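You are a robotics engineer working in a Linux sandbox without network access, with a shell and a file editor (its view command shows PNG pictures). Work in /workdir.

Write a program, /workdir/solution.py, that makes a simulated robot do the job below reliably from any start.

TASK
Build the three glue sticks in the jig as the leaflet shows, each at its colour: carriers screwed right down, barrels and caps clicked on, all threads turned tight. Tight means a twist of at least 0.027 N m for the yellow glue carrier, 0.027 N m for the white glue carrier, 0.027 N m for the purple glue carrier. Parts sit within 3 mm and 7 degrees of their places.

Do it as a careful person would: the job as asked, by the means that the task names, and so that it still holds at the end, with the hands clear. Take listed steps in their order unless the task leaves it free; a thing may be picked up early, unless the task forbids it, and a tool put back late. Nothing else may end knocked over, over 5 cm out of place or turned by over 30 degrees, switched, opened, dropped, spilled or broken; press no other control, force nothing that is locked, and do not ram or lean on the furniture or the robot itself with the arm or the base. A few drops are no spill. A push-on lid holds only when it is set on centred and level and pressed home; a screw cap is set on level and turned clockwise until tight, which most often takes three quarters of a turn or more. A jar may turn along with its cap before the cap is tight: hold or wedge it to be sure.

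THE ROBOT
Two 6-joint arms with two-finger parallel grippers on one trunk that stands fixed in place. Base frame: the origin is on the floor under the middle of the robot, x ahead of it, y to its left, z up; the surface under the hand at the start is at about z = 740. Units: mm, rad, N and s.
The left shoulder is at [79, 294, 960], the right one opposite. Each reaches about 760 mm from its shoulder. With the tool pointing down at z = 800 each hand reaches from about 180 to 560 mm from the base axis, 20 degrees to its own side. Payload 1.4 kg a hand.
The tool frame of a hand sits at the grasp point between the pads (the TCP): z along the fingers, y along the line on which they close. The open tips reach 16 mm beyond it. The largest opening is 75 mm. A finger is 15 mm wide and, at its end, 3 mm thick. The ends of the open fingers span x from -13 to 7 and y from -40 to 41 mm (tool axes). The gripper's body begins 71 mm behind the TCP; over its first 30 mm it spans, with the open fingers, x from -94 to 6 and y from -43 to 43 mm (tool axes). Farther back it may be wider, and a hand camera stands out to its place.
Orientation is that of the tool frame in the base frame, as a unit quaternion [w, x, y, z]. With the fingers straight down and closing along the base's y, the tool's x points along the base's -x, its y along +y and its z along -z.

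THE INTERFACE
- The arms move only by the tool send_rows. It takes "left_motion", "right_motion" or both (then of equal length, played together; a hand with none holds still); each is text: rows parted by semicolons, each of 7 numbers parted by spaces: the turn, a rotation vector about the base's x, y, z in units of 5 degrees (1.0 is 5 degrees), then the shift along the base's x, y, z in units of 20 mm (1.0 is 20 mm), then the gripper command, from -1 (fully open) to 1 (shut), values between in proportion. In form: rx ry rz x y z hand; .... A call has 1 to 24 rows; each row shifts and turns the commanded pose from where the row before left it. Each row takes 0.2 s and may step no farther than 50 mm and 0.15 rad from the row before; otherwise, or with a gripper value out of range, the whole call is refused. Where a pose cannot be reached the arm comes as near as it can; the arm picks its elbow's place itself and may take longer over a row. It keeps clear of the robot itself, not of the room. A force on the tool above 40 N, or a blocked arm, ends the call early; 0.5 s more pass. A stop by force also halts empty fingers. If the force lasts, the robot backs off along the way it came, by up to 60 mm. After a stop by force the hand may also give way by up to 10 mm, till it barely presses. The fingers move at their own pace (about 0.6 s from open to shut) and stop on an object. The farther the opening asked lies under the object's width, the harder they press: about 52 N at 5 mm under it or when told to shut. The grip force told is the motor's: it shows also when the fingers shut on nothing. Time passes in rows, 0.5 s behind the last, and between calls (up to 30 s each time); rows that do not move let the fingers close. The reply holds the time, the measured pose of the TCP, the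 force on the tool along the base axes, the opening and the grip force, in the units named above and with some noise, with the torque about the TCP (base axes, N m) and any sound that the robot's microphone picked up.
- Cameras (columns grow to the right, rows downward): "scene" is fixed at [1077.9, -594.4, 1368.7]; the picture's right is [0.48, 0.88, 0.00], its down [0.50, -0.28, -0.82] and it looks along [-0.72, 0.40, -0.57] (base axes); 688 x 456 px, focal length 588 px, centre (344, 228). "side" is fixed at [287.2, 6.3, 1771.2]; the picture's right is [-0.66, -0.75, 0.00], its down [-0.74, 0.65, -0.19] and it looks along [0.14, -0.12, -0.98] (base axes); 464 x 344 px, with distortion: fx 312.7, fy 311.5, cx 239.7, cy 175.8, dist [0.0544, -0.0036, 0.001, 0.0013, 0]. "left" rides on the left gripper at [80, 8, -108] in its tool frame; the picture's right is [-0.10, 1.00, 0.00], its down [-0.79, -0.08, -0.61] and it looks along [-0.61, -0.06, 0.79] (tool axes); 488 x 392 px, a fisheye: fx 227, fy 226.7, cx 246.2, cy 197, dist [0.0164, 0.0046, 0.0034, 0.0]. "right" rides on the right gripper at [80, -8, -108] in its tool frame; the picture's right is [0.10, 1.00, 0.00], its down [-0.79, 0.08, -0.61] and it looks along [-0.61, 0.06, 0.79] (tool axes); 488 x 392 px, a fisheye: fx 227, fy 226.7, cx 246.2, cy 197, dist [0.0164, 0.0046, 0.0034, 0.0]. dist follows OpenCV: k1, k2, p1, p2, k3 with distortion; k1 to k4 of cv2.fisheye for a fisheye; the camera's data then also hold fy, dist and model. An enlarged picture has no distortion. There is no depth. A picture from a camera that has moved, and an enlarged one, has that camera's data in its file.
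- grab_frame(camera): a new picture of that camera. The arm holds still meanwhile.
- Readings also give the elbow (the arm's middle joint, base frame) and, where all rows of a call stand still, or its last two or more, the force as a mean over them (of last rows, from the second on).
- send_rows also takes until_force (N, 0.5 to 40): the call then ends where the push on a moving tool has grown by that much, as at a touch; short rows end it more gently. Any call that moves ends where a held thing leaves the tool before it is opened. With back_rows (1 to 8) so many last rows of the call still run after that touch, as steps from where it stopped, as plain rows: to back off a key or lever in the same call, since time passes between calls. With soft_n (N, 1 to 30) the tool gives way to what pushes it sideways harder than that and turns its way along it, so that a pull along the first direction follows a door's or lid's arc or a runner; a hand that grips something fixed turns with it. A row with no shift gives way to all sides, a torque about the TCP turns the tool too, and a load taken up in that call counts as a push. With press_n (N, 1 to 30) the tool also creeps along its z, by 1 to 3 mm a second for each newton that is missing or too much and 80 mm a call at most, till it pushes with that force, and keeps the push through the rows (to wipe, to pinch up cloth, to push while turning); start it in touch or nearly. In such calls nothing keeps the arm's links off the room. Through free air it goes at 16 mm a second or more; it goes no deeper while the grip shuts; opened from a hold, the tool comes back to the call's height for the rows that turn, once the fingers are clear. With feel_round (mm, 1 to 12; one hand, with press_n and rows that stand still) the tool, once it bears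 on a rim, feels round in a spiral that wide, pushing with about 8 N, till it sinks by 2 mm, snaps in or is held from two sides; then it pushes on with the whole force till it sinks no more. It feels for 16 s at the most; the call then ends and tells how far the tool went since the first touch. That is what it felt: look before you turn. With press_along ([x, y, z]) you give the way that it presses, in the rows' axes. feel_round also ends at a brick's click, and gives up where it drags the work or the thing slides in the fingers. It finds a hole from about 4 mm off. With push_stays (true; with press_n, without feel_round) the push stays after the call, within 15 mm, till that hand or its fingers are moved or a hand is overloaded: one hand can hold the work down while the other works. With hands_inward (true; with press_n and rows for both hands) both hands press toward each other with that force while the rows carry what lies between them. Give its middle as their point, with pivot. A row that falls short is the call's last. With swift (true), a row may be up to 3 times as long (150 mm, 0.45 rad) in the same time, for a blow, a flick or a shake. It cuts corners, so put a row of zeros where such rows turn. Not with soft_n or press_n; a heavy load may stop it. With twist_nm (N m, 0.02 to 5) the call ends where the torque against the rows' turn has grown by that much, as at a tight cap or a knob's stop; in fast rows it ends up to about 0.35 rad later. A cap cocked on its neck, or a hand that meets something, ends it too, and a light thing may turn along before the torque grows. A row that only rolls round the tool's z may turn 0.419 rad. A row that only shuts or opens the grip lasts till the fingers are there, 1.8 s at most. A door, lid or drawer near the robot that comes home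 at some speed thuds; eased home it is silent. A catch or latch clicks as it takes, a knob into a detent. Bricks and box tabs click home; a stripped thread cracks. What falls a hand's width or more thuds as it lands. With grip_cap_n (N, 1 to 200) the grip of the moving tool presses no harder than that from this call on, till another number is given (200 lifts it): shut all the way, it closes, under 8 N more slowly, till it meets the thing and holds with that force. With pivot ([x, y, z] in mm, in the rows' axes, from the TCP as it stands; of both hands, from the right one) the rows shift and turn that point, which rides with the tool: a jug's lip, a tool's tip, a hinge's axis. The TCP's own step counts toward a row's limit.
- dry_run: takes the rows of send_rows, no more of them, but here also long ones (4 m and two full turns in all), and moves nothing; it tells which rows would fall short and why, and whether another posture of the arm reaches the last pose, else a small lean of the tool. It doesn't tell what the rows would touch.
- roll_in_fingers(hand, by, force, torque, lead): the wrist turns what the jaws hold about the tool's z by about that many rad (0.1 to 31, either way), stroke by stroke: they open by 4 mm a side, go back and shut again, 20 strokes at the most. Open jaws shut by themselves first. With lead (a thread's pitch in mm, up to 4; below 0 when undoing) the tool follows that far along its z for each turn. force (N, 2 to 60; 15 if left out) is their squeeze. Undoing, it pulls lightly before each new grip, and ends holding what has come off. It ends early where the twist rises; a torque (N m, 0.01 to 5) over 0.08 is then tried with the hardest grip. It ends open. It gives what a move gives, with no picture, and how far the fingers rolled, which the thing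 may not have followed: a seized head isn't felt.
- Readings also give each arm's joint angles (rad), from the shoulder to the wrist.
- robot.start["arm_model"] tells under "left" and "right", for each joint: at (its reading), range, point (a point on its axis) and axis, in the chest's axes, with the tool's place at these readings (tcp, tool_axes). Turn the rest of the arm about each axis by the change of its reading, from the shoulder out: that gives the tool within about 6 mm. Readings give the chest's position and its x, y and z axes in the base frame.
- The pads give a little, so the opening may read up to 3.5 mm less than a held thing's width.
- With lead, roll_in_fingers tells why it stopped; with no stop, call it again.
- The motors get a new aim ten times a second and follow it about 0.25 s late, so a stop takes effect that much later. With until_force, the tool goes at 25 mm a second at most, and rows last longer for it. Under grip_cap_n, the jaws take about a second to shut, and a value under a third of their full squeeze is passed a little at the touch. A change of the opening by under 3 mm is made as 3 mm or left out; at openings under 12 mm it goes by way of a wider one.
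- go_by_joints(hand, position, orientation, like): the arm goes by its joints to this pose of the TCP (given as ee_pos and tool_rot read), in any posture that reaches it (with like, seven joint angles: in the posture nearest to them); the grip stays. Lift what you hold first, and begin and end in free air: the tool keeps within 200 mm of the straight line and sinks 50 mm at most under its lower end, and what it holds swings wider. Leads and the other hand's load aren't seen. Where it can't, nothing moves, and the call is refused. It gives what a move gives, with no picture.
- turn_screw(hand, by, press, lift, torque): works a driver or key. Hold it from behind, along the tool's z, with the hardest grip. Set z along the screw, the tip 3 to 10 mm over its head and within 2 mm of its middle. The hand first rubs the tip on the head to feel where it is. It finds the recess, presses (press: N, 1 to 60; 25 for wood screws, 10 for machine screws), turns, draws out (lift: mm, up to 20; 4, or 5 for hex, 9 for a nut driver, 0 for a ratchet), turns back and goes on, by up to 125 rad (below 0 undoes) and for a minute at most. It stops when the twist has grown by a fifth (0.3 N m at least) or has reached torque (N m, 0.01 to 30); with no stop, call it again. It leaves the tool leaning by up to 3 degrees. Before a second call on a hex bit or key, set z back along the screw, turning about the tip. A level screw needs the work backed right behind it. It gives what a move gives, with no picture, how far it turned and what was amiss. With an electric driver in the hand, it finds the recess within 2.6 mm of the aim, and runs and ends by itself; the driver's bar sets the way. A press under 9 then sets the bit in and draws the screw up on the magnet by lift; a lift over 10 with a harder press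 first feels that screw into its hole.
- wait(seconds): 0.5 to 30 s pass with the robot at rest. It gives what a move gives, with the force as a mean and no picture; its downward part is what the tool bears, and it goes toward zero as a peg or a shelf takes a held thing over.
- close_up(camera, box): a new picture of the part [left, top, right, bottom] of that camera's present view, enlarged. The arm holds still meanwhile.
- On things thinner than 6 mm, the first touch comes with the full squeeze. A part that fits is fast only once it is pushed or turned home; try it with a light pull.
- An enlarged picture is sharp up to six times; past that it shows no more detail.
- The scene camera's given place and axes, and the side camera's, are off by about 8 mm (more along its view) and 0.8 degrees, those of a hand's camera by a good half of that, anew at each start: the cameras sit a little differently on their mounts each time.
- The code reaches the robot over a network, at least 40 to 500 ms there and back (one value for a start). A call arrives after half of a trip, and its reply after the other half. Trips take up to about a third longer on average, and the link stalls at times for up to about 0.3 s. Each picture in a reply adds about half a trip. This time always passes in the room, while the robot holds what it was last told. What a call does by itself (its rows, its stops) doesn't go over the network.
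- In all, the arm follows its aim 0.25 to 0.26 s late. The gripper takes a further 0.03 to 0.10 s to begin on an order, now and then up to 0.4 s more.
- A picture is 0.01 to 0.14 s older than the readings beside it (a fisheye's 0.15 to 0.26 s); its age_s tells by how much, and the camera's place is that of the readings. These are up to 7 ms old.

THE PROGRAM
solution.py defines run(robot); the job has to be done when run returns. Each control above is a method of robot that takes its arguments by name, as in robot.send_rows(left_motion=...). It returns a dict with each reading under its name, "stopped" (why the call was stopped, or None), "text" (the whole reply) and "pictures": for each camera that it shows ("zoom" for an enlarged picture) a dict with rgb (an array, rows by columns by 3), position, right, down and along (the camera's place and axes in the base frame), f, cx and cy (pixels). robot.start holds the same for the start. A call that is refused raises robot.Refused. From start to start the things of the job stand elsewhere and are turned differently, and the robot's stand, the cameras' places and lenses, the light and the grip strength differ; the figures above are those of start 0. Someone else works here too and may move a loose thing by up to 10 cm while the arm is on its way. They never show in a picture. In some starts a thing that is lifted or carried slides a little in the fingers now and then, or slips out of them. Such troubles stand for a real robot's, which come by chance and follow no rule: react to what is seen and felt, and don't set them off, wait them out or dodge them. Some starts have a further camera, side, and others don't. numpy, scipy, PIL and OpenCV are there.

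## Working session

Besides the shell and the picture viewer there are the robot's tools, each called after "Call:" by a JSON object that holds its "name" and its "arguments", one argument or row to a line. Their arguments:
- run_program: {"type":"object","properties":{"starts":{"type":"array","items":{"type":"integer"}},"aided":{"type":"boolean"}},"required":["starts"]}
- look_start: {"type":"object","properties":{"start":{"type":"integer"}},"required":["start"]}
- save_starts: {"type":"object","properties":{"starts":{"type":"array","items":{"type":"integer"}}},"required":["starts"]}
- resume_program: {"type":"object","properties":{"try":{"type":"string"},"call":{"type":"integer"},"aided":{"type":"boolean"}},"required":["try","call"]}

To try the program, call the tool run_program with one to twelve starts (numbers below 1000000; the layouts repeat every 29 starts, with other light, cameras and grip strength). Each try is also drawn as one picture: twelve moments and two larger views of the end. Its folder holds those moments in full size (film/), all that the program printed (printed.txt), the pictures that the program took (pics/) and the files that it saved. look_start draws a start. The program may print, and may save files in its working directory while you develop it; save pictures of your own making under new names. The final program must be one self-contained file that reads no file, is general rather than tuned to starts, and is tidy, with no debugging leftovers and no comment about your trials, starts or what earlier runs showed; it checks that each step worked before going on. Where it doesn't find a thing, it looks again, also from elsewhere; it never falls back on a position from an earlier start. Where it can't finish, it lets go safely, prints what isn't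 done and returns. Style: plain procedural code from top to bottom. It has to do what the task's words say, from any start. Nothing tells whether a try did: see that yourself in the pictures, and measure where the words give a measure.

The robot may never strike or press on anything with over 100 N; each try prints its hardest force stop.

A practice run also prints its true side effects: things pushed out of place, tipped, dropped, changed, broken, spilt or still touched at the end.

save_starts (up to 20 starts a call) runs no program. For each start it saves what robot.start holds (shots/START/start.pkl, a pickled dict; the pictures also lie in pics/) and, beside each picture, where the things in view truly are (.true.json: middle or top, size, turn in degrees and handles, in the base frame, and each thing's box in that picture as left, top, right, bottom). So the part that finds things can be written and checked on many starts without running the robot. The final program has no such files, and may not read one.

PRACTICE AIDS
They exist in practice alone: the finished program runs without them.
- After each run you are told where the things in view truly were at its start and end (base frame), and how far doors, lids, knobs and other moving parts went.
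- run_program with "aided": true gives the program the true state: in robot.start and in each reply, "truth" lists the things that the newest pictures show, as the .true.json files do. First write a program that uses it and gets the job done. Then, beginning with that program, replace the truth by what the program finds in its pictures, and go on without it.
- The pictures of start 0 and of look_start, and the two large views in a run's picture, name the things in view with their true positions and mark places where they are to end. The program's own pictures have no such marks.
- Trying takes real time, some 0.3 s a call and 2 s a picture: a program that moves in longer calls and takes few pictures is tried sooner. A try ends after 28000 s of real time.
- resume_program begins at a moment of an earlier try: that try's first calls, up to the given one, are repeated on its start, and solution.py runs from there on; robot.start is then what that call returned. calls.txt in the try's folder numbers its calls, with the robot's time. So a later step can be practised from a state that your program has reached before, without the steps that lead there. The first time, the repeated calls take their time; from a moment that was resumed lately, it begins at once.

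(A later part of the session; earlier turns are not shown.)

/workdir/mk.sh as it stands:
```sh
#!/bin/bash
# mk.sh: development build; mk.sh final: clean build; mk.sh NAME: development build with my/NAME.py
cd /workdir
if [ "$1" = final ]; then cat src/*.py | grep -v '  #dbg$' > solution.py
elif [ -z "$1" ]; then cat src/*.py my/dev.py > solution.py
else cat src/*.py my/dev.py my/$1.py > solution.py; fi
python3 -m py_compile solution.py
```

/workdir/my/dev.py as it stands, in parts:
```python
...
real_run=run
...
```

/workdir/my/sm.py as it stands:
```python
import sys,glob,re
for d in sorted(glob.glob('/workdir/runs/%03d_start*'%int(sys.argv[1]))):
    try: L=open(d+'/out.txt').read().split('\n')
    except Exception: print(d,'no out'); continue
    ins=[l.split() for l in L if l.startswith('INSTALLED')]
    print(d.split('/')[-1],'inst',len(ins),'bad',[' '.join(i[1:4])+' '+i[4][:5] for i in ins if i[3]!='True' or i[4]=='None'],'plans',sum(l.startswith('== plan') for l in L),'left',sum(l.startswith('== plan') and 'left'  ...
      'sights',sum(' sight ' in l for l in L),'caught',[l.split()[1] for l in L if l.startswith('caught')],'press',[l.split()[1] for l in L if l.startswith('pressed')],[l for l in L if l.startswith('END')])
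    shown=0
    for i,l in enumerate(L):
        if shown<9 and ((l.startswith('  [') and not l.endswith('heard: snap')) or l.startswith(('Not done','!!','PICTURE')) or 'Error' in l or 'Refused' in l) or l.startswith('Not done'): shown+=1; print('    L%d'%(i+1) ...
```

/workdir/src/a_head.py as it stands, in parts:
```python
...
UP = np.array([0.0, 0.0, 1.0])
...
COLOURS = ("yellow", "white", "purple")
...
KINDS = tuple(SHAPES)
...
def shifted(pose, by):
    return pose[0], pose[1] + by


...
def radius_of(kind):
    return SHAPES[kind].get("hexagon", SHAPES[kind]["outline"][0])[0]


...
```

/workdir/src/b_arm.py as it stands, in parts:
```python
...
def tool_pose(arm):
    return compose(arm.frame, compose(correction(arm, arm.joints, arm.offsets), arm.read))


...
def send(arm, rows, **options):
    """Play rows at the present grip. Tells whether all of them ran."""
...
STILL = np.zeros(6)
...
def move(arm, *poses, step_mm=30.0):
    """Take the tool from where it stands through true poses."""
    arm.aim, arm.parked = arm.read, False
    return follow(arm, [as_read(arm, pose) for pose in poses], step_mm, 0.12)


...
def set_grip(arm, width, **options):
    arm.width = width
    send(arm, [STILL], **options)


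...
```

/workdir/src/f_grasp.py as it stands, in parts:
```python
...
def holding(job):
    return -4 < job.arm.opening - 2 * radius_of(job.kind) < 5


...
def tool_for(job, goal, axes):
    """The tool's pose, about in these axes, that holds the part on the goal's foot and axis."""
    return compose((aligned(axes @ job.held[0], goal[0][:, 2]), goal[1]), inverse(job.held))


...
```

```bash
cd /workdir; python3 my/sm.py 50; for d in runs/050_*; do echo $d; grep -E "twist |INSTALLED carrier" $d/out.txt | sed 's/  twist //; s/INSTALLED carrier//' | cut -c1-60 | tr '\n' '|' | sed 's/\(True [0-9.]\{4\}\)[0-9]*|/\1\n/g'; done
```

```text
050_start214 inst 15 bad [] plans 23 left 8 sights 172 caught [] press ['21', '21', '21', '21', '12', '21'] ['END real 2287 cpu 116 sim 2272 calls 1232']
050_start216 inst 15 bad [] plans 22 left 7 sights 135 caught [] press ['21', '21', '21', '12', '15', '21'] ['END real 1696 cpu 89 sim 1627 calls 1030']
050_start221 inst 15 bad [] plans 21 left 6 sights 155 caught [] press ['18', '15', '21', '12', '21', '15'] ['END real 1962 cpu 94 sim 1912 calls 1083']
050_start222 inst 15 bad [] plans 21 left 6 sights 151 caught [] press ['21', '24', '18', '18', '15', '12'] ['END real 1815 cpu 96 sim 1706 calls 1076']
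050_start223 inst 15 bad [] plans 20 left 5 sights 163 caught [] press ['24', '24', '21', '15', '24', '21'] ['END real 1782 cpu 94 sim 1706 calls 1055']
050_start224 inst 15 bad [] plans 23 left 8 sights 148 caught [] press ['24', '21', '24', '27', '30', '15'] ['END real 2051 cpu 96 sim 2031 calls 1106']
050_start225 inst 15 bad [] plans 19 left 4 sights 141 caught [] press ['18', '15', '21', '21', '27', '18'] ['END real 2016 cpu 87 sim 1965 calls 995']
050_start226 inst 15 bad [] plans 19 left 4 sights 152 caught [] press ['21', '24', '21', '15', '24', '27'] ['END real 1916 cpu 90 sim 1800 calls 1024']
050_start227 inst 15 bad [] plans 19 left 4 sights 151 caught [] press ['21', '27', '24', '27', '12', '12'] ['END real 1647 cpu 88 sim 1569 calls 990']
050_start228 inst 15 bad [] plans 19 left 4 sights 154 caught [] press ['24', '21', '18', '15', '9', '15'] ['END real 1710 cpu 102 sim 1548 calls 998']
050_start229 inst 15 bad [] plans 19 left 4 sights 138 caught [] press ['18', '24', '15', '15', '21', '12'] ['END real 1783 cpu 99 sim 1665 calls 964']
050_start230 inst 15 bad [] plans 21 left 6 sights 149 caught [] press ['18', '18', '18', '27', '18', '21'] ['END real 1913 cpu 91 sim 1825 calls 1067']
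runs/050_start214
0.03 free 0.04 sum 0.00 h 20.8 from 21.4|0.12 free 0.04 sum 0.05 h 20.0 from 21.4|0.13 free 0.04 sum 0.11 h 19.7 from 20.3| yellow True 20.2
0.04 free 0.03 sum 0.00 h 20.7 from 22.7|0.14 free 0.03 sum 0.08 h 19.7 from 20.7| white True 20.1
0.04 free 0.01 sum 0.00 h 20.3 from 22.3|0.17 free 0.01 sum 0.13 h 19.7 from 20.5| purple True 20.0
runs/050_start216
0.09 free 0.03 sum 0.03 h 19.9 from 21.0|0.13 free 0.03 sum 0.10 h 19.7 from 21.0| yellow True 20.1
0.06 free 0.03 sum 0.00 h 20.3 from 21.3|0.17 free 0.03 sum 0.11 h 19.7 from 21.3| white True 19.1
0.06 free 0.02 sum 0.01 h 20.5 from 21.6|0.18 free 0.02 sum 0.14 h 19.7 from 21.6| purple True 19.3
runs/050_start221
0.08 free 0.02 sum 0.03 h 20.4 from 21.5|0.09 free 0.02 sum 0.07 h 19.7 from 21.5|0.15 free 0.02 sum 0.17 h 19.7 from 20.0| yellow True 19.9
0.06 free 0.03 sum 0.00 h 20.4 from 21.5|0.06 free 0.03 sum 0.00 h 19.7 from 21.5|0.17 free 0.03 sum 0.11 h 19.7 from 19.9| white True 20.0
0.09 free 0.03 sum 0.03 h 19.9 from 21.0|0.15 free 0.03 sum 0.12 h 19.7 from 21.0| purple True 20.0
runs/050_start222
0.08 free 0.02 sum 0.03 h 20.6 from 21.6|0.07 free 0.02 sum 0.05 h 19.7 from 21.6|0.17 free 0.02 sum 0.17 h 19.7 from 19.6| yellow True 19.6
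0.02 free 0.02 sum 0.00 h 20.4 from 21.5|0.14 free 0.02 sum 0.09 h 19.7 from 21.5| white True 19.2
0.04 free 0.02 sum 0.00 h 20.1 from 21.2|0.08 free 0.02 sum 0.03 h 19.7 from 21.2|0.15 free 0.02 sum 0.13 h 19.7 from 19.7| purple True 19.2
runs/050_start223
0.04 free 0.03 sum 0.00 h 20.2 from 21.3|0.12 free 0.03 sum 0.06 h 19.7 from 21.3|0.15 free 0.03 sum 0.15 h 19.7 from 20.0| yellow True 19.7
0.04 free 0.03 sum 0.00 h 20.1 from 21.2|0.13 free 0.03 sum 0.07 h 19.7 from 21.2|0.09 free 0.03 sum 0.10 h 19.7 from 20.0| white True 19.6
0.05 free 0.02 sum 0.00 h 19.9 from 21.0|0.17 free 0.02 sum 0.12 h 19.7 from 21.0| purple True 19.5
runs/050_start224
0.01 free 0.02 sum 0.00 h 20.7 from 21.8|0.11 free 0.02 sum 0.06 h 19.7 from 21.8|0.14 free 0.02 sum 0.15 h 19.7 from 19.8| yellow True 19.3
0.10 free 0.03 sum 0.04 h 20.6 from 21.7|0.13 free 0.03 sum 0.11 h 19.7 from 21.7| white True 19.6
0.02 free 0.04 sum 0.00 h 20.2 from 21.3|0.17 free 0.04 sum 0.10 h 19.7 from 21.3| purple True 19.4
runs/050_start225
0.04 free 0.03 sum 0.00 h 20.4 from 21.5|0.06 free 0.03 sum 0.00 h 19.7 from 21.5|0.08 free 0.03 sum 0.02 h 19.7 from 19.8|0.09 free 0.03 sum 0.05 h 19.7 from 19.8|0.08 free 0.03 sum 0.07 h 19.7 from 20.1|0.10 free 0.03 sum 0.11 h 19.7 from 20.1| yellow True 19.8
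0.06 free 0.02 sum 0.01 h 19.7 from 22.0|0.09 free 0.02 sum 0.05 h 19.7 from 20.0|0.09 free 0.02 sum 0.09 h 19.7 from 20.0| white True 19.5
0.04 free 0.01 sum 0.00 h 20.2 from 21.3|0.11 free 0.01 sum 0.07 h 19.7 from 21.3|0.13 free 0.01 sum 0.16 h 19.7 from 20.0| purple True 19.7
runs/050_start226
0.02 free 0.03 sum 0.00 h 20.6 from 22.6|0.05 free 0.03 sum 0.00 h 19.7 from 20.6|0.12 free 0.03 sum 0.06 h 19.7 from 20.6|0.08 free 0.03 sum 0.08 h 19.7 from 20.5| yellow True 19.9
0.04 free 0.02 sum 0.00 h 20.8 from 21.9|0.09 free 0.02 sum 0.04 h 19.7 from 21.9|0.13 free 0.02 sum 0.12 h 19.7 from 19.4| white True 19.8
0.04 free 0.03 sum 0.00 h 20.3 from 21.4|0.08 free 0.03 sum 0.02 h 19.7 from 21.4|0.15 free 0.03 sum 0.11 h 19.7 from 19.8| purple True 19.8
runs/050_start227
0.06 free 0.03 sum 0.00 h 20.0 from 21.1|0.19 free 0.03 sum 0.13 h 19.7 from 21.1| yellow True 20.1
0.03 free 0.02 sum 0.00 h 20.3 from 21.4|0.17 free 0.02 sum 0.12 h 19.7 from 21.4| white True 19.5
0.07 free 0.03 sum 0.01 h 20.3 from 21.4|0.10 free 0.03 sum 0.05 h 19.7 from 21.4|0.14 free 0.03 sum 0.13 h 19.7 from 19.8| purple True 19.5
runs/050_start228
0.03 free 0.02 sum 0.00 h 20.1 from 21.2|0.15 free 0.02 sum 0.10 h 19.7 from 21.2| yellow True 20.0
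0.05 free 0.03 sum 0.00 h 19.7 from 22.0|0.09 free 0.03 sum 0.04 h 19.7 from 19.9|0.08 free 0.03 sum 0.06 h 19.7 from 19.9|0.08 free 0.03 sum 0.09 h 19.7 from 20.4| white True 20.0
0.06 free 0.02 sum 0.01 h 20.5 from 21.6|0.15 free 0.02 sum 0.11 h 19.7 from 21.6| purple True 19.3
runs/050_start229
0.07 free 0.02 sum 0.02 h 20.0 from 21.1|0.11 free 0.02 sum 0.08 h 19.7 from 21.1| yellow True 19.6
0.04 free 0.02 sum 0.00 h 20.5 from 21.6|0.15 free 0.02 sum 0.10 h 19.7 from 21.6| white True 19.4
0.02 free 0.04 sum 0.00 h 20.8 from 23.2|0.05 free 0.04 sum 0.00 h 20.0 from 21.1|0.10 free 0.04 sum 0.03 h 19.7 from 21.1|0.18 free 0.04 sum 0.14 h 19.7 from 20.2| purple True 20.2
runs/050_start230
0.03 free 0.02 sum 0.00 h 20.5 from 22.5|0.05 free 0.02 sum 0.00 h 20.1 from 21.0|0.05 free 0.02 sum 0.00 h 19.7 from 21.0|0.06 free 0.02 sum 0.01 h 19.7 from 20.4|0.10 free 0.02 sum 0.06 h 19.7 from 20.4|0.06 free 0.02 sum 0.07 h 19.7 from 20.2|0.10 free 0.02 sum 0.12 h 19.7 from 20.2| yellow True 19.8
0.01 free 0.03 sum 0.00 h 20.9 from 23.2|0.05 free 0.03 sum 0.00 h 19.7 from 20.7|0.08 free 0.03 sum 0.03 h 19.7 from 20.7|0.09 free 0.03 sum 0.06 h 19.7 from 19.5|0.14 free 0.03 sum 0.15 h 19.7 from 19.5| white True 19.7
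0.03 free 0.03 sum 0.00 h 20.0 from 21.1|0.16 free 0.03 sum 0.10 h 19.7 from 21.1| purple True 19.7
```

View /workdir/runs/050_start216/film.png

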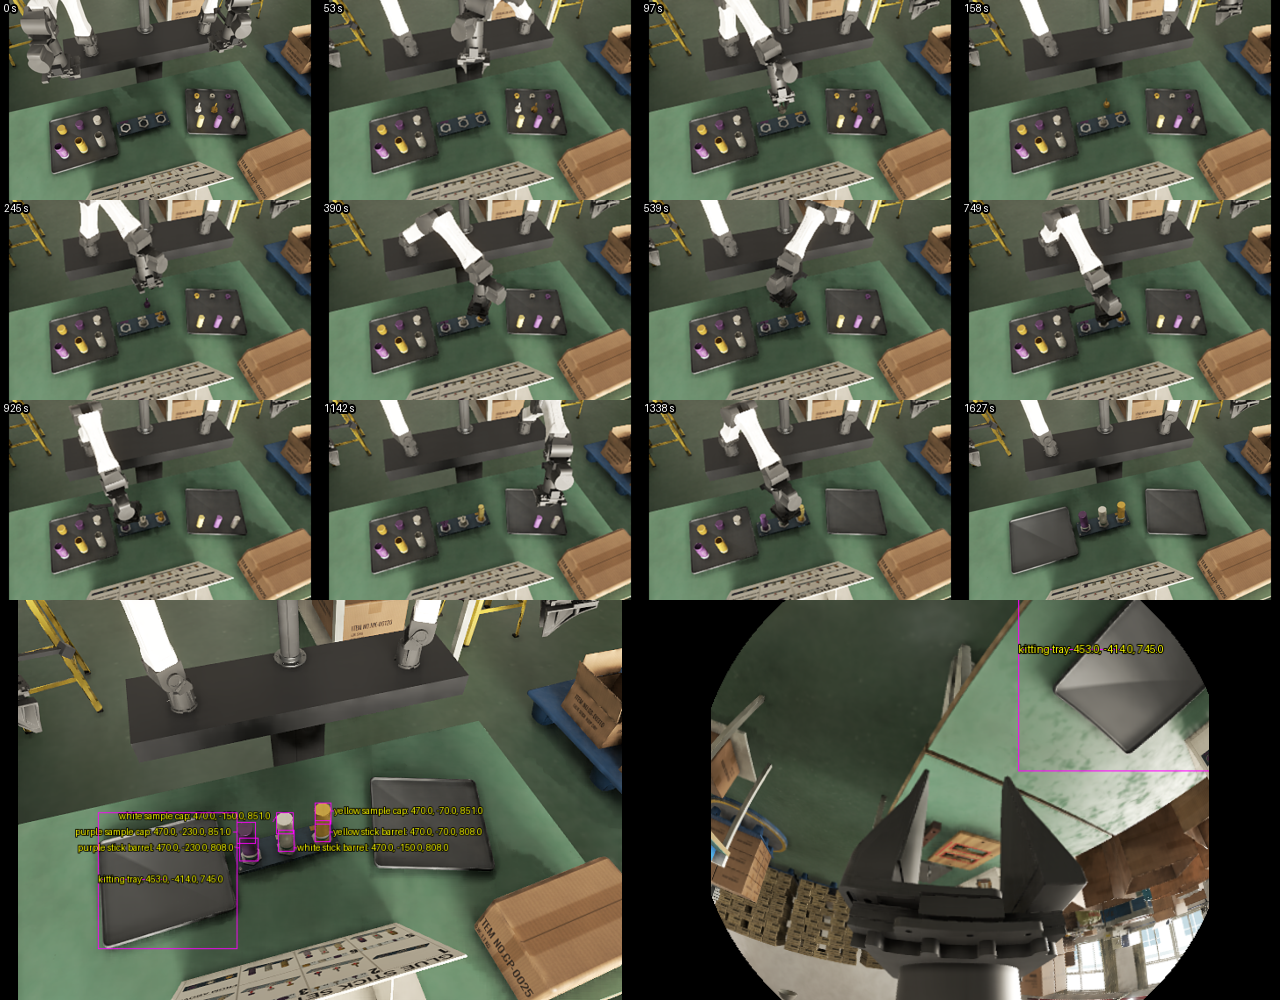

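```bash
cd /workdir && rm -rf my/src_50 && cp -r src my/src_50 && cat > my/r4.py <<'E'
real_carry=carry
DROPS={}
def carry(job,goal,axes,height):
    key=job.kind,job.colour
    if key in DROPS and job.into_jig and goal is job.goal:
        extra=DROPS.pop(key); arm=job.arm
        real_carry(job,goal,axes,height+extra)
        set_grip(arm,2*radius_of(job.kind)+4); send(arm,[STILL]*3); set_grip(arm,0)
        print('!! DROPPED',key,'at',tool_pose(arm)[1],'extra',extra)
        if extra: move(arm, tool_for(job, shifted(goal, height * UP), axes), step_mm=15)
        return holding(job)
    return real_carry(job,goal,axes,height)
def body(robot):
    rng=np.random.default_rng(int(abs(sum(robot.start['right_ee_pos']))*10))
    for kind in rng.choice(KINDS,3,replace=False): DROPS[str(kind),COLOURS[rng.integers(3)]]=float(rng.choice([0,10]))
    print('DROPS',DROPS)
    real_run(robot)
E
./mk.sh r4
```

```text
(no output)
```

Call:
{"name": "run_program", "arguments": {
  "starts": [222,223,225,227,228,229]
}}

```text
start 222: the program ran to its end; ended at 1709 s after 1085 calls; force stops 0; side effects: none; picture: runs/051_start222/film.png
truly, at the start (base frame, mm): yellow twist knob middle [466.0, 165.0, 774.0], turned -93.0 degrees; yellow glue core middle [541.0, 85.0, 778.0], turned -93.0 degrees; white twist knob middle [461.0, 90.0, 774.0], turned -93.0 degrees; white glue core middle [550.0, 235.0, 778.0], turned -93.0 degrees; purple twist knob middle [470.0, 240.0, 774.0], turned -93.0 degrees; purple glue core middle [546.0, 160.0, 778.0], turned -93.0 degrees; yellow glue carrier middle [381.0, 95.0, 750.0], turned -93.0 degrees; yellow stick barrel middle [497.0, -499.0, 786.0], turned -106.0 degrees; yellow sample cap middle [366.0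, -540.0, 758.0], turned -106.0 degrees; white glue carrier middle [386.0, 170.0, 750.0], turned -93.0 degrees; white stick barrel middle [517.0, -427.0, 786.0], turned -106.0 degrees; white sample cap middle [407.0, -396.0, 758.0], turned -106.0 degrees; purple glue carrier middle [390.0, 245.0, 750.0], turned -93.0 degrees; purple stick barrel middle [476.0, -571.0, 786.0], turned -106.0 degrees; purple sample cap middle [386.0, -468.0, 758.0], turned -106.0 degrees; kitting tray middle [439.0, -483.0, 745.0], turned -106.0 degrees
truly, at the end (base frame, mm): yellow twist knob middle [470.0, -70.0, 782.0], turned -90.0 degrees; yellow glue core middle [470.0, -71.0, 818.0], turned -128.0 degrees; white twist knob middle [470.0, -150.0, 783.0], turned -150.0 degrees; white glue core middle [470.0, -151.0, 818.0], turned -150.0 degrees; purple twist knob middle [470.0, -230.0, 782.0], turned -150.0 degrees; purple glue core middle [470.0, -230.0, 818.0], turned -150.0 degrees; yellow glue carrier middle [470.0, -70.0, 778.0], turned 64.0 degrees; yellow stick barrel middle [470.0, -70.0, 808.0], turned -51.0 degrees; yellow sample cap middle [470.0, -70.0, 851.0], turned -48.0 degrees; white glue carrier middle [470.0, -150.0, 778.0], turned 57.0 degrees; white stick barrel middle [470.0, -150.0, 808.0], turned -69.0 degrees; white sample cap middle [470.0, -150.0, 851.0], turned -69.0 degrees; purple glue carrier middle [470.0, -230.0, 778.0], turned 19.0 degrees; purple stick barrel middle [470.0, -230.0, 808.0], turned -85.0 degrees; purple sample cap middle [470.0, -230.0, 851.0], turned -68.0 degrees; kitting tray middle [439.0, -483.0, 745.0], turned -106.0 degrees

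start 223: the program ran to its end; ended at 1835 s after 931 calls; force stops 0; side effects: none; picture: runs/051_start223/film.png
truly, at the start (base frame, mm): yellow twist knob middle [412.0, 205.0, 774.0], turned -97.0 degrees; yellow glue core middle [482.0, 120.0, 778.0], turned -97.0 degrees; white twist knob middle [402.0, 131.0, 774.0], turned -97.0 degrees; white glue core middle [501.0, 269.0, 778.0], turned -97.0 degrees; purple twist knob middle [422.0, 279.0, 774.0], turned -97.0 degrees; purple glue core middle [491.0, 195.0, 778.0], turned -97.0 degrees; yellow glue carrier middle [323.0, 141.0, 750.0], turned -97.0 degrees; yellow stick barrel middle [468.0, -376.0, 786.0], turned -90.0 degrees; yellow sample cap middle [353.0, -451.0, 758.0], turned -90.0 degrees; white glue carrier middle [333.0, 215.0, 750.0], turned -97.0 degrees; white stick barrel middle [468.0, -301.0, 786.0], turned -90.0 degrees; white sample cap middle [353.0, -301.0, 758.0], turned -90.0 degrees; purple glue carrier middle [342.0, 290.0, 750.0], turned -97.0 degrees; purple stick barrel middle [468.0, -451.0, 786.0], turned -90.0 degrees; purple sample cap middle [353.0, -376.0, 758.0], turned -90.0 degrees; kitting tray middle [408.0, -376.0, 745.0], turned -90.0 degrees
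truly, at the end (base frame, mm): yellow twist knob middle [475.0, -13.0, 785.0], turned -66.0 degrees; yellow glue core middle [482.0, 120.0, 778.0], turned -97.0 degrees; white twist knob middle [470.0, -100.0, 783.0], turned -150.0 degrees; white glue core middle [470.0, -100.0, 818.0], turned -155.0 degrees; purple twist knob middle [470.0, -180.0, 782.0], turned -150.0 degrees; purple glue core middle [470.0, -180.0, 818.0], turned -157.0 degrees; yellow glue carrier middle [323.0, 141.0, 750.0], turned -97.0 degrees; yellow stick barrel middle [468.0, -376.0, 786.0], turned -90.0 degrees; yellow sample cap middle [353.0, -451.0, 758.0], turned -90.0 degrees; white glue carrier middle [470.0, -100.0, 778.0], turned 45.0 degrees; white stick barrel middle [470.0, -100.0, 808.0], turned -63.0 degrees; white sample cap middle [470.0, -100.0, 851.0], turned -63.0 degrees; purple glue carrier middle [470.0, -180.0, 778.0], turned 11.0 degrees; purple stick barrel middle [470.0, -180.0, 808.0], turned -53.0 degrees; purple sample cap middle [470.0, -180.0, 850.0], turned -58.0 degrees; kitting tray middle [408.0, -376.0, 745.0], turned -90.0 degrees

start 225: the program ran to its end; ended at 2006 s after 1049 calls; force stops 0; side effects: none; picture: runs/051_start225/film.png
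truly, at the start (base frame, mm): yellow twist knob middle [496.0, 64.0, 774.0], turned -94.0 degrees; yellow glue core middle [571.0, -16.0, 778.0], turned -94.0 degrees; white twist knob middle [491.0, -11.0, 774.0], turned -94.0 degrees; white glue core middle [581.0, 133.0, 778.0], turned -94.0 degrees; purple twist knob middle [502.0, 139.0, 774.0], turned -94.0 degrees; purple glue core middle [576.0, 59.0, 778.0], turned -94.0 degrees; yellow glue carrier middle [412.0, -5.0, 750.0], turned -94.0 degrees; yellow stick barrel middle [505.0, -515.0, 786.0], turned -83.0 degrees; yellow sample cap middle [400.0, -604.0, 758.0], turned -83.0 degrees; white glue carrier middle [417.0, 69.0, 750.0], turned -94.0 degrees; white stick barrel middle [496.0, -441.0, 786.0], turned -83.0 degrees; white sample cap middle [381.0, -455.0, 758.0], turned -83.0 degrees; purple glue carrier middle [422.0, 144.0, 750.0], turned -94.0 degrees; purple stick barrel middle [514.0, -590.0, 786.0], turned -83.0 degrees; purple sample cap middle [391.0, -529.0, 758.0], turned -83.0 degrees; kitting tray middle [496.0, 64.0, 745.0], turned -94.0 degrees
truly, at the end (base frame, mm): yellow twist knob middle [520.0, -120.0, 783.0], turned -151.0 degrees; yellow glue core middle [520.0, -120.0, 818.0], turned -100.0 degrees; white twist knob middle [520.0, -200.0, 783.0], turned -150.0 degrees; white glue core middle [519.0, -200.0, 818.0], turned -142.0 degrees; purple twist knob middle [519.0, -280.0, 783.0], turned -150.0 degrees; purple glue core middle [519.0, -280.0, 818.0], turned -150.0 degrees; yellow glue carrier middle [520.0, -120.0, 778.0], turned 67.0 degrees; yellow stick barrel middle [520.0, -120.0, 808.0], turned -36.0 degrees; yellow sample cap middle [520.0, -120.0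, 851.0], turned -19.0 degrees; white glue carrier middle [520.0, -200.0, 778.0], turned -62.0 degrees; white stick barrel middle [520.0, -200.0, 808.0], turned -52.0 degrees; white sample cap middle [520.0, -200.0, 851.0], turned -43.0 degrees; purple glue carrier middle [519.0, -280.0, 778.0], turned 40.0 degrees; purple stick barrel middle [519.0, -280.0, 808.0], turned -37.0 degrees; purple sample cap middle [519.0, -280.0, 851.0], turned -45.0 degrees; kitting tray middle [445.0, -522.0, 745.0], turned -83.0 degrees

start 227: the program ran to its end; ended at 1703 s after 1059 calls; force stops 0; side effects: none; picture: runs/051_start227/film.png
truly, at the start (base frame, mm): yellow twist knob middle [479.0, 103.0, 774.0], turned -107.0 degrees; yellow glue core middle [533.0, 8.0, 778.0], turned -107.0 degrees; white twist knob middle [457.0, 31.0, 774.0], turned -107.0 degrees; white glue core middle [578.0, 151.0, 778.0], turned -107.0 degrees; purple twist knob middle [501.0, 175.0, 774.0], turned -107.0 degrees; purple glue core middle [555.0, 79.0, 778.0], turned -107.0 degrees; yellow glue carrier middle [380.0, 55.0, 750.0], turned -107.0 degrees; yellow stick barrel middle [531.0, -521.0, 786.0], turned -98.0 degrees; yellow sample cap middle [407.0, -580.0, 758.0], turned -98.0 degrees; white glue carrier middle [403.0, 127.0, 750.0], turned -107.0 degrees; white stick barrel middle [540.0, -446.0, 786.0], turned -98.0 degrees; white sample cap middle [426.0, -431.0, 758.0], turned -98.0 degrees; purple glue carrier middle [425.0, 198.0, 750.0], turned -107.0 degrees; purple stick barrel middle [521.0, -595.0, 786.0], turned -98.0 degrees; purple sample cap middle [417.0, -506.0, 758.0], turned -98.0 degrees; kitting tray middle [479.0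, 103.0, 745.0], turned -107.0 degrees
truly, at the end (base frame, mm): yellow twist knob middle [469.0, -120.0, 783.0], turned -150.0 degrees; yellow glue core middle [469.0, -120.0, 818.0], turned -118.0 degrees; white twist knob middle [469.0, -200.0, 783.0], turned -150.0 degrees; white glue core middle [469.0, -200.0, 818.0], turned -161.0 degrees; purple twist knob middle [470.0, -280.0, 782.0], turned -150.0 degrees; purple glue core middle [470.0, -280.0, 818.0], turned -165.0 degrees; yellow glue carrier middle [469.0, -120.0, 778.0], turned 48.0 degrees; yellow stick barrel middle [469.0, -120.0, 808.0], turned -48.0 degrees; yellow sample cap middle [469.0, -120.0, 851.0], turned 151.0 degrees; white glue carrier middle [469.0, -200.0, 778.0], turned 35.0 degrees; white stick barrel middle [469.0, -200.0, 808.0], turned -67.0 degrees; white sample cap middle [469.0, -200.0, 851.0], turned -63.0 degrees; purple glue carrier middle [470.0, -280.0, 778.0], turned 4.0 degrees; purple stick barrel middle [470.0, -280.0, 808.0], turned -61.0 degrees; purple sample cap middle [470.0, -280.0, 851.0], turned -63.0 degrees; kitting tray middle [471.0, -513.0, 745.0], turned -98.0 degrees

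start 228: the program ran to its end; ended at 4157 s after 1671 calls; force stops 0; side effects: none; picture: runs/051_start228/film.png
truly, at the start (base frame, mm): yellow twist knob middle [476.0, 83.0, 774.0], turned -64.0 degrees; yellow glue core middle [581.0, 51.0, 778.0], turned -64.0 degrees; white twist knob middle [509.0, 16.0, 774.0], turned -64.0 degrees; white glue core middle [515.0, 186.0, 778.0], turned -64.0 degrees; purple twist knob middle [443.0, 150.0, 774.0], turned -64.0 degrees; purple glue core middle [548.0, 118.0, 778.0], turned -64.0 degrees; yellow glue carrier middle [437.0, -19.0, 750.0], turned -64.0 degrees; yellow stick barrel middle [583.0, -522.0, 786.0], turned -93.0 degrees; yellow sample cap middle [465.0, -591.0, 758.0], turned -93.0 degrees; white glue carrier middle [404.0, 48.0, 750.0], turned -64.0 degrees; white stick barrel middle [587.0, -447.0, 786.0], turned -93.0 degrees; white sample cap middle [473.0, -441.0, 758.0], turned -93.0 degrees; purple glue carrier middle [371.0, 115.0, 750.0], turned -64.0 degrees; purple stick barrel middle [580.0, -597.0, 786.0], turned -93.0 degrees; purple sample cap middle [469.0, -516.0, 758.0], turned -93.0 degrees; kitting tray middle [476.0, 83.0, 745.0], turned -64.0 degrees
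truly, at the end (base frame, mm): yellow twist knob middle [506.0, -120.0, 789.0], turned -80.0 degrees; yellow glue core middle [582.0, 51.0, 778.0], turned -64.0 degrees; white twist knob middle [520.0, -201.0, 783.0], turned -90.0 degrees; white glue core middle [520.0, -200.0, 818.0], turned -115.0 degrees; purple twist knob middle [520.0, -280.0, 783.0], turned -90.0 degrees; purple glue core middle [520.0, -280.0, 818.0], turned -118.0 degrees; yellow glue carrier middle [439.0, -20.0, 750.0], turned -64.0 degrees; yellow stick barrel middle [583.0, -522.0, 786.0], turned -93.0 degrees; yellow sample cap middle [465.0, -591.0, 758.0], turned -93.0 degrees; white glue carrier middle [520.0, -201.0, 778.0], turned 92.0 degrees; white stick barrel middle [519.0, -201.0, 808.0], turned -66.0 degrees; white sample cap middle [519.0, -201.0, 851.0], turned -63.0 degrees; purple glue carrier middle [520.0, -280.0, 778.0], turned 67.0 degrees; purple stick barrel middle [520.0, -280.0, 808.0], turned -61.0 degrees; purple sample cap middle [520.0, -281.0, 851.0], turned -63.0 degrees; kitting tray middle [524.0, -518.0, 745.0], turned -93.0 degrees

start 229: the program ran to its end; ended at 1720 s after 1009 calls; force stops 0; side effects: none; picture: runs/051_start229/film.png
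truly, at the start (base frame, mm): yellow twist knob middle [497.0, 80.0, 774.0], turned -75.0 degrees; yellow glue core middle [593.0, 28.0, 778.0], turned -75.0 degrees; white twist knob middle [516.0, 8.0, 774.0], turned -75.0 degrees; white glue core middle [555.0, 173.0, 778.0], turned -75.0 degrees; purple twist knob middle [478.0, 153.0, 774.0], turned -75.0 degrees; purple glue core middle [574.0, 101.0, 778.0], turned -75.0 degrees; yellow glue carrier middle [438.0, -12.0, 750.0], turned -75.0 degrees; yellow stick barrel middle [549.0, -537.0, 786.0], turned -68.0 degrees; yellow sample cap middle [470.0, -649.0, 758.0], turned -68.0 degrees; white glue carrier middle [419.0, 60.0, 750.0], turned -75.0 degrees; white stick barrel middle [522.0, -467.0, 786.0], turned -68.0 degrees; white sample cap middle [415.0, -509.0, 758.0], turned -68.0 degrees; purple glue carrier middle [400.0, 133.0, 750.0], turned -75.0 degrees; purple stick barrel middle [577.0, -606.0, 786.0], turned -68.0 degrees; purple sample cap middle [443.0, -579.0, 758.0], turned -68.0 degrees; kitting tray middle [497.0, 80.0, 745.0], turned -75.0 degrees
truly, at the end (base frame, mm): yellow twist knob middle [470.0, -170.0, 783.0], turned -90.0 degrees; yellow glue core middle [470.0, -170.0, 818.0], turned -106.0 degrees; white twist knob middle [469.0, -250.0, 783.0], turned -90.0 degrees; white glue core middle [470.0, -250.0, 818.0], turned -129.0 degrees; purple twist knob middle [469.0, -330.0, 782.0], turned -90.0 degrees; purple glue core middle [469.0, -331.0, 818.0], turned -133.0 degrees; yellow glue carrier middle [470.0, -170.0, 778.0], turned 86.0 degrees; yellow stick barrel middle [470.0, -170.0, 808.0], turned -35.0 degrees; yellow sample cap middle [470.0, -170.0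, 851.0], turned -10.0 degrees; white glue carrier middle [469.0, -250.0, 778.0], turned 56.0 degrees; white stick barrel middle [469.0, -250.0, 808.0], turned -41.0 degrees; white sample cap middle [469.0, -250.0, 851.0], turned -30.0 degrees; purple glue carrier middle [469.0, -330.0, 778.0], turned 48.0 degrees; purple stick barrel middle [469.0, -330.0, 808.0], turned -41.0 degrees; purple sample cap middle [469.0, -330.0, 850.0], turned -36.0 degrees; kitting tray middle [494.0, -559.0, 745.0], turned -68.0 degrees
```

```bash
cd /workdir && ls runs | tail -3; python3 my/sm.py 51 150; grep -h DROPS runs/051_*/out.txt
```

```text
051_start227
051_start228
051_start229
051_start222 inst 17 bad ['carrier white False 45.25', 'barrel purple False 19.44'] plans 22 left 6 sights 137 caught [] press ['21', '21', '21', '15', '12', '9'] ['END real 1606 cpu 85 sim 1709 calls 1085']
    L156 !! DROPPED ('carrier', 'white') at [ 455.82 -149.57 846.31] extra 0.0
    L160 !! grip again carrier white 45.25861898570565
    L305 !! DROPPED ('core', 'purple') at [ 458.91 -227.58 871.01] extra 0.0
    L394 !! DROPPED ('barrel', 'purple') at [ 458.1 -226.15 905.47] extra 0.0
    L398 !! grip again barrel purple 19.447180336688575
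    L468 !! not gripped
051_start223 inst 12 bad ['knob yellow True None', 'barrel purple False 18.32'] plans 16 left 5 sights 83 caught [] press ['24', '18', '15', '30'] ['END real 1986 cpu 601 sim 1835 calls 931']
    L51 !! DROPPED ('knob', 'yellow') at [464.38 -24.51 797.54] extra 0.0
    L55 !! lost knob yellow [461.22 -29.11 837.19] 40.8
    L212 !! DROPPED ('core', 'purple') at [ 460.82 -184.18 879.53] extra 10.0
    L275 !! DROPPED ('barrel', 'purple') at [ 463. -184.11 904.93] extra 0.0
    L279 !! grip again barrel purple 18.32842567042178
    L357 Not done on the yellow stick: knob, carrier, core, barrel, cap.
051_start225 inst 17 bad ['carrier white False None', 'barrel purple False 19.42'] plans 21 left 3 sights 144 caught [] press ['15', '15', '27', '21', '27', '18'] ['END real 1942 cpu 99 sim 2006 calls 1049']
    L75 !! DROPPED ('knob', 'purple') at [ 524.75 -276.08 798.16] extra 0.0
    L131 !! DROPPED ('carrier', 'white') at [ 526.69 -194.02 853.61] extra 0.0
    L135 !! lost carrier white [ 520.97 -195.47 894.88] 38.0
    L143 !! unseen in hand
    L371 !! DROPPED ('barrel', 'purple') at [ 524.84 -274.68 906.23] extra 0.0
    L375 !! grip again barrel purple 19.42923258089263
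051_start227 inst 17 bad ['barrel white False 21.49', 'cap yellow False None'] plans 22 left 5 sights 131 caught [] press ['24', '27', '24', '24', '15', '15'] ['END real 1594 cpu 101 sim 1703 calls 1059']
    L268 !! DROPPED ('core', 'purple') at [ 465.23 -272.88 869.74] extra 0.0
    L303 !! DROPPED ('barrel', 'white') at [ 461.6 -194.06 915.25] extra 10.0
    L307 !! grip again barrel white 21.498732817312202
    L436  [943 1526s] send_rows r {} [467.7, -119.2, 898.6] F [-0.3, 0.8, -0.8] op 36.9 0.1 heard: thud
    L437 !! DROPPED ('cap', 'yellow') at [ 460.13 -116.25 898.01] extra 10.0
    L441 !! lost cap yellow [ 452.54 -119.5 929.58] 46.8
051_start228 inst 12 bad ['knob yellow True None', 'carrier white False 44.99'] plans 26 left 3 sights 92 caught [] press ['24', '15', '18', '9'] ['END real 5611 cpu 2827 sim 4157 calls 1671']
    L43 !! DROPPED ('knob', 'yellow') at [ 534.66 -128.79 798.78] extra 0.0
    L47 !! lost knob yellow [ 524.4 -128.12 838.19] 41.0
    L59 !! gone ('knob', 'yellow')
    L71 !! gone ('knob', 'yellow')
    L76 !! gone ('knob', 'yellow')
    L88 !! gone ('knob', 'yellow')
    L101 !! gone ('knob', 'yellow')
    L145 !! DROPPED ('carrier', 'white') at [ 532.06 -210.51 846.9 ] extra 0.0
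    L149 !! grip again carrier white 44.99582530608632
    L458 Not done on the yellow stick: knob, carrier, core, barrel, cap.
051_start229 inst 18 bad ['carrier white False 45.42', 'barrel yellow False 21.28'] plans 19 left 4 sights 133 caught [] press ['21', '27', '18', '15', '18', '12'] ['END real 1632 cpu 92 sim 1720 calls 1009']
    L141 !! DROPPED ('carrier', 'white') at [ 464.68 -246.11 848.81] extra 0.0
    L145 !! grip again carrier white 45.42061459234526
    L269 !! DROPPED ('core', 'purple') at [ 463.67 -324.14 880.9 ] extra 10.0
    L273 !! grip again core purple 30.570225329622872
    L338 !! DROPPED ('barrel', 'yellow') at [ 462.84 -168.6 916.97] extra 10.0
    L342 !! grip again barrel yellow 21.286938949360206
DROPS {('barrel', 'purple'): 0.0, ('carrier', 'white'): 0.0, ('core', 'purple'): 0.0}
DROPS {('core', 'purple'): 10.0, ('barrel', 'purple'): 0.0, ('knob', 'yellow'): 0.0}
DROPS {('knob', 'purple'): 0.0, ('carrier', 'white'): 0.0, ('barrel', 'purple'): 0.0}
DROPS {('barrel', 'white'): 10.0, ('cap', 'yellow'): 10.0, ('core', 'purple'): 0.0}
DROPS {('core', 'yellow'): 10.0, ('knob', 'yellow'): 0.0, ('carrier', 'white'): 0.0}
DROPS {('core', 'purple'): 10.0, ('barrel', 'yellow'): 10.0, ('carrier', 'white'): 0.0}
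```

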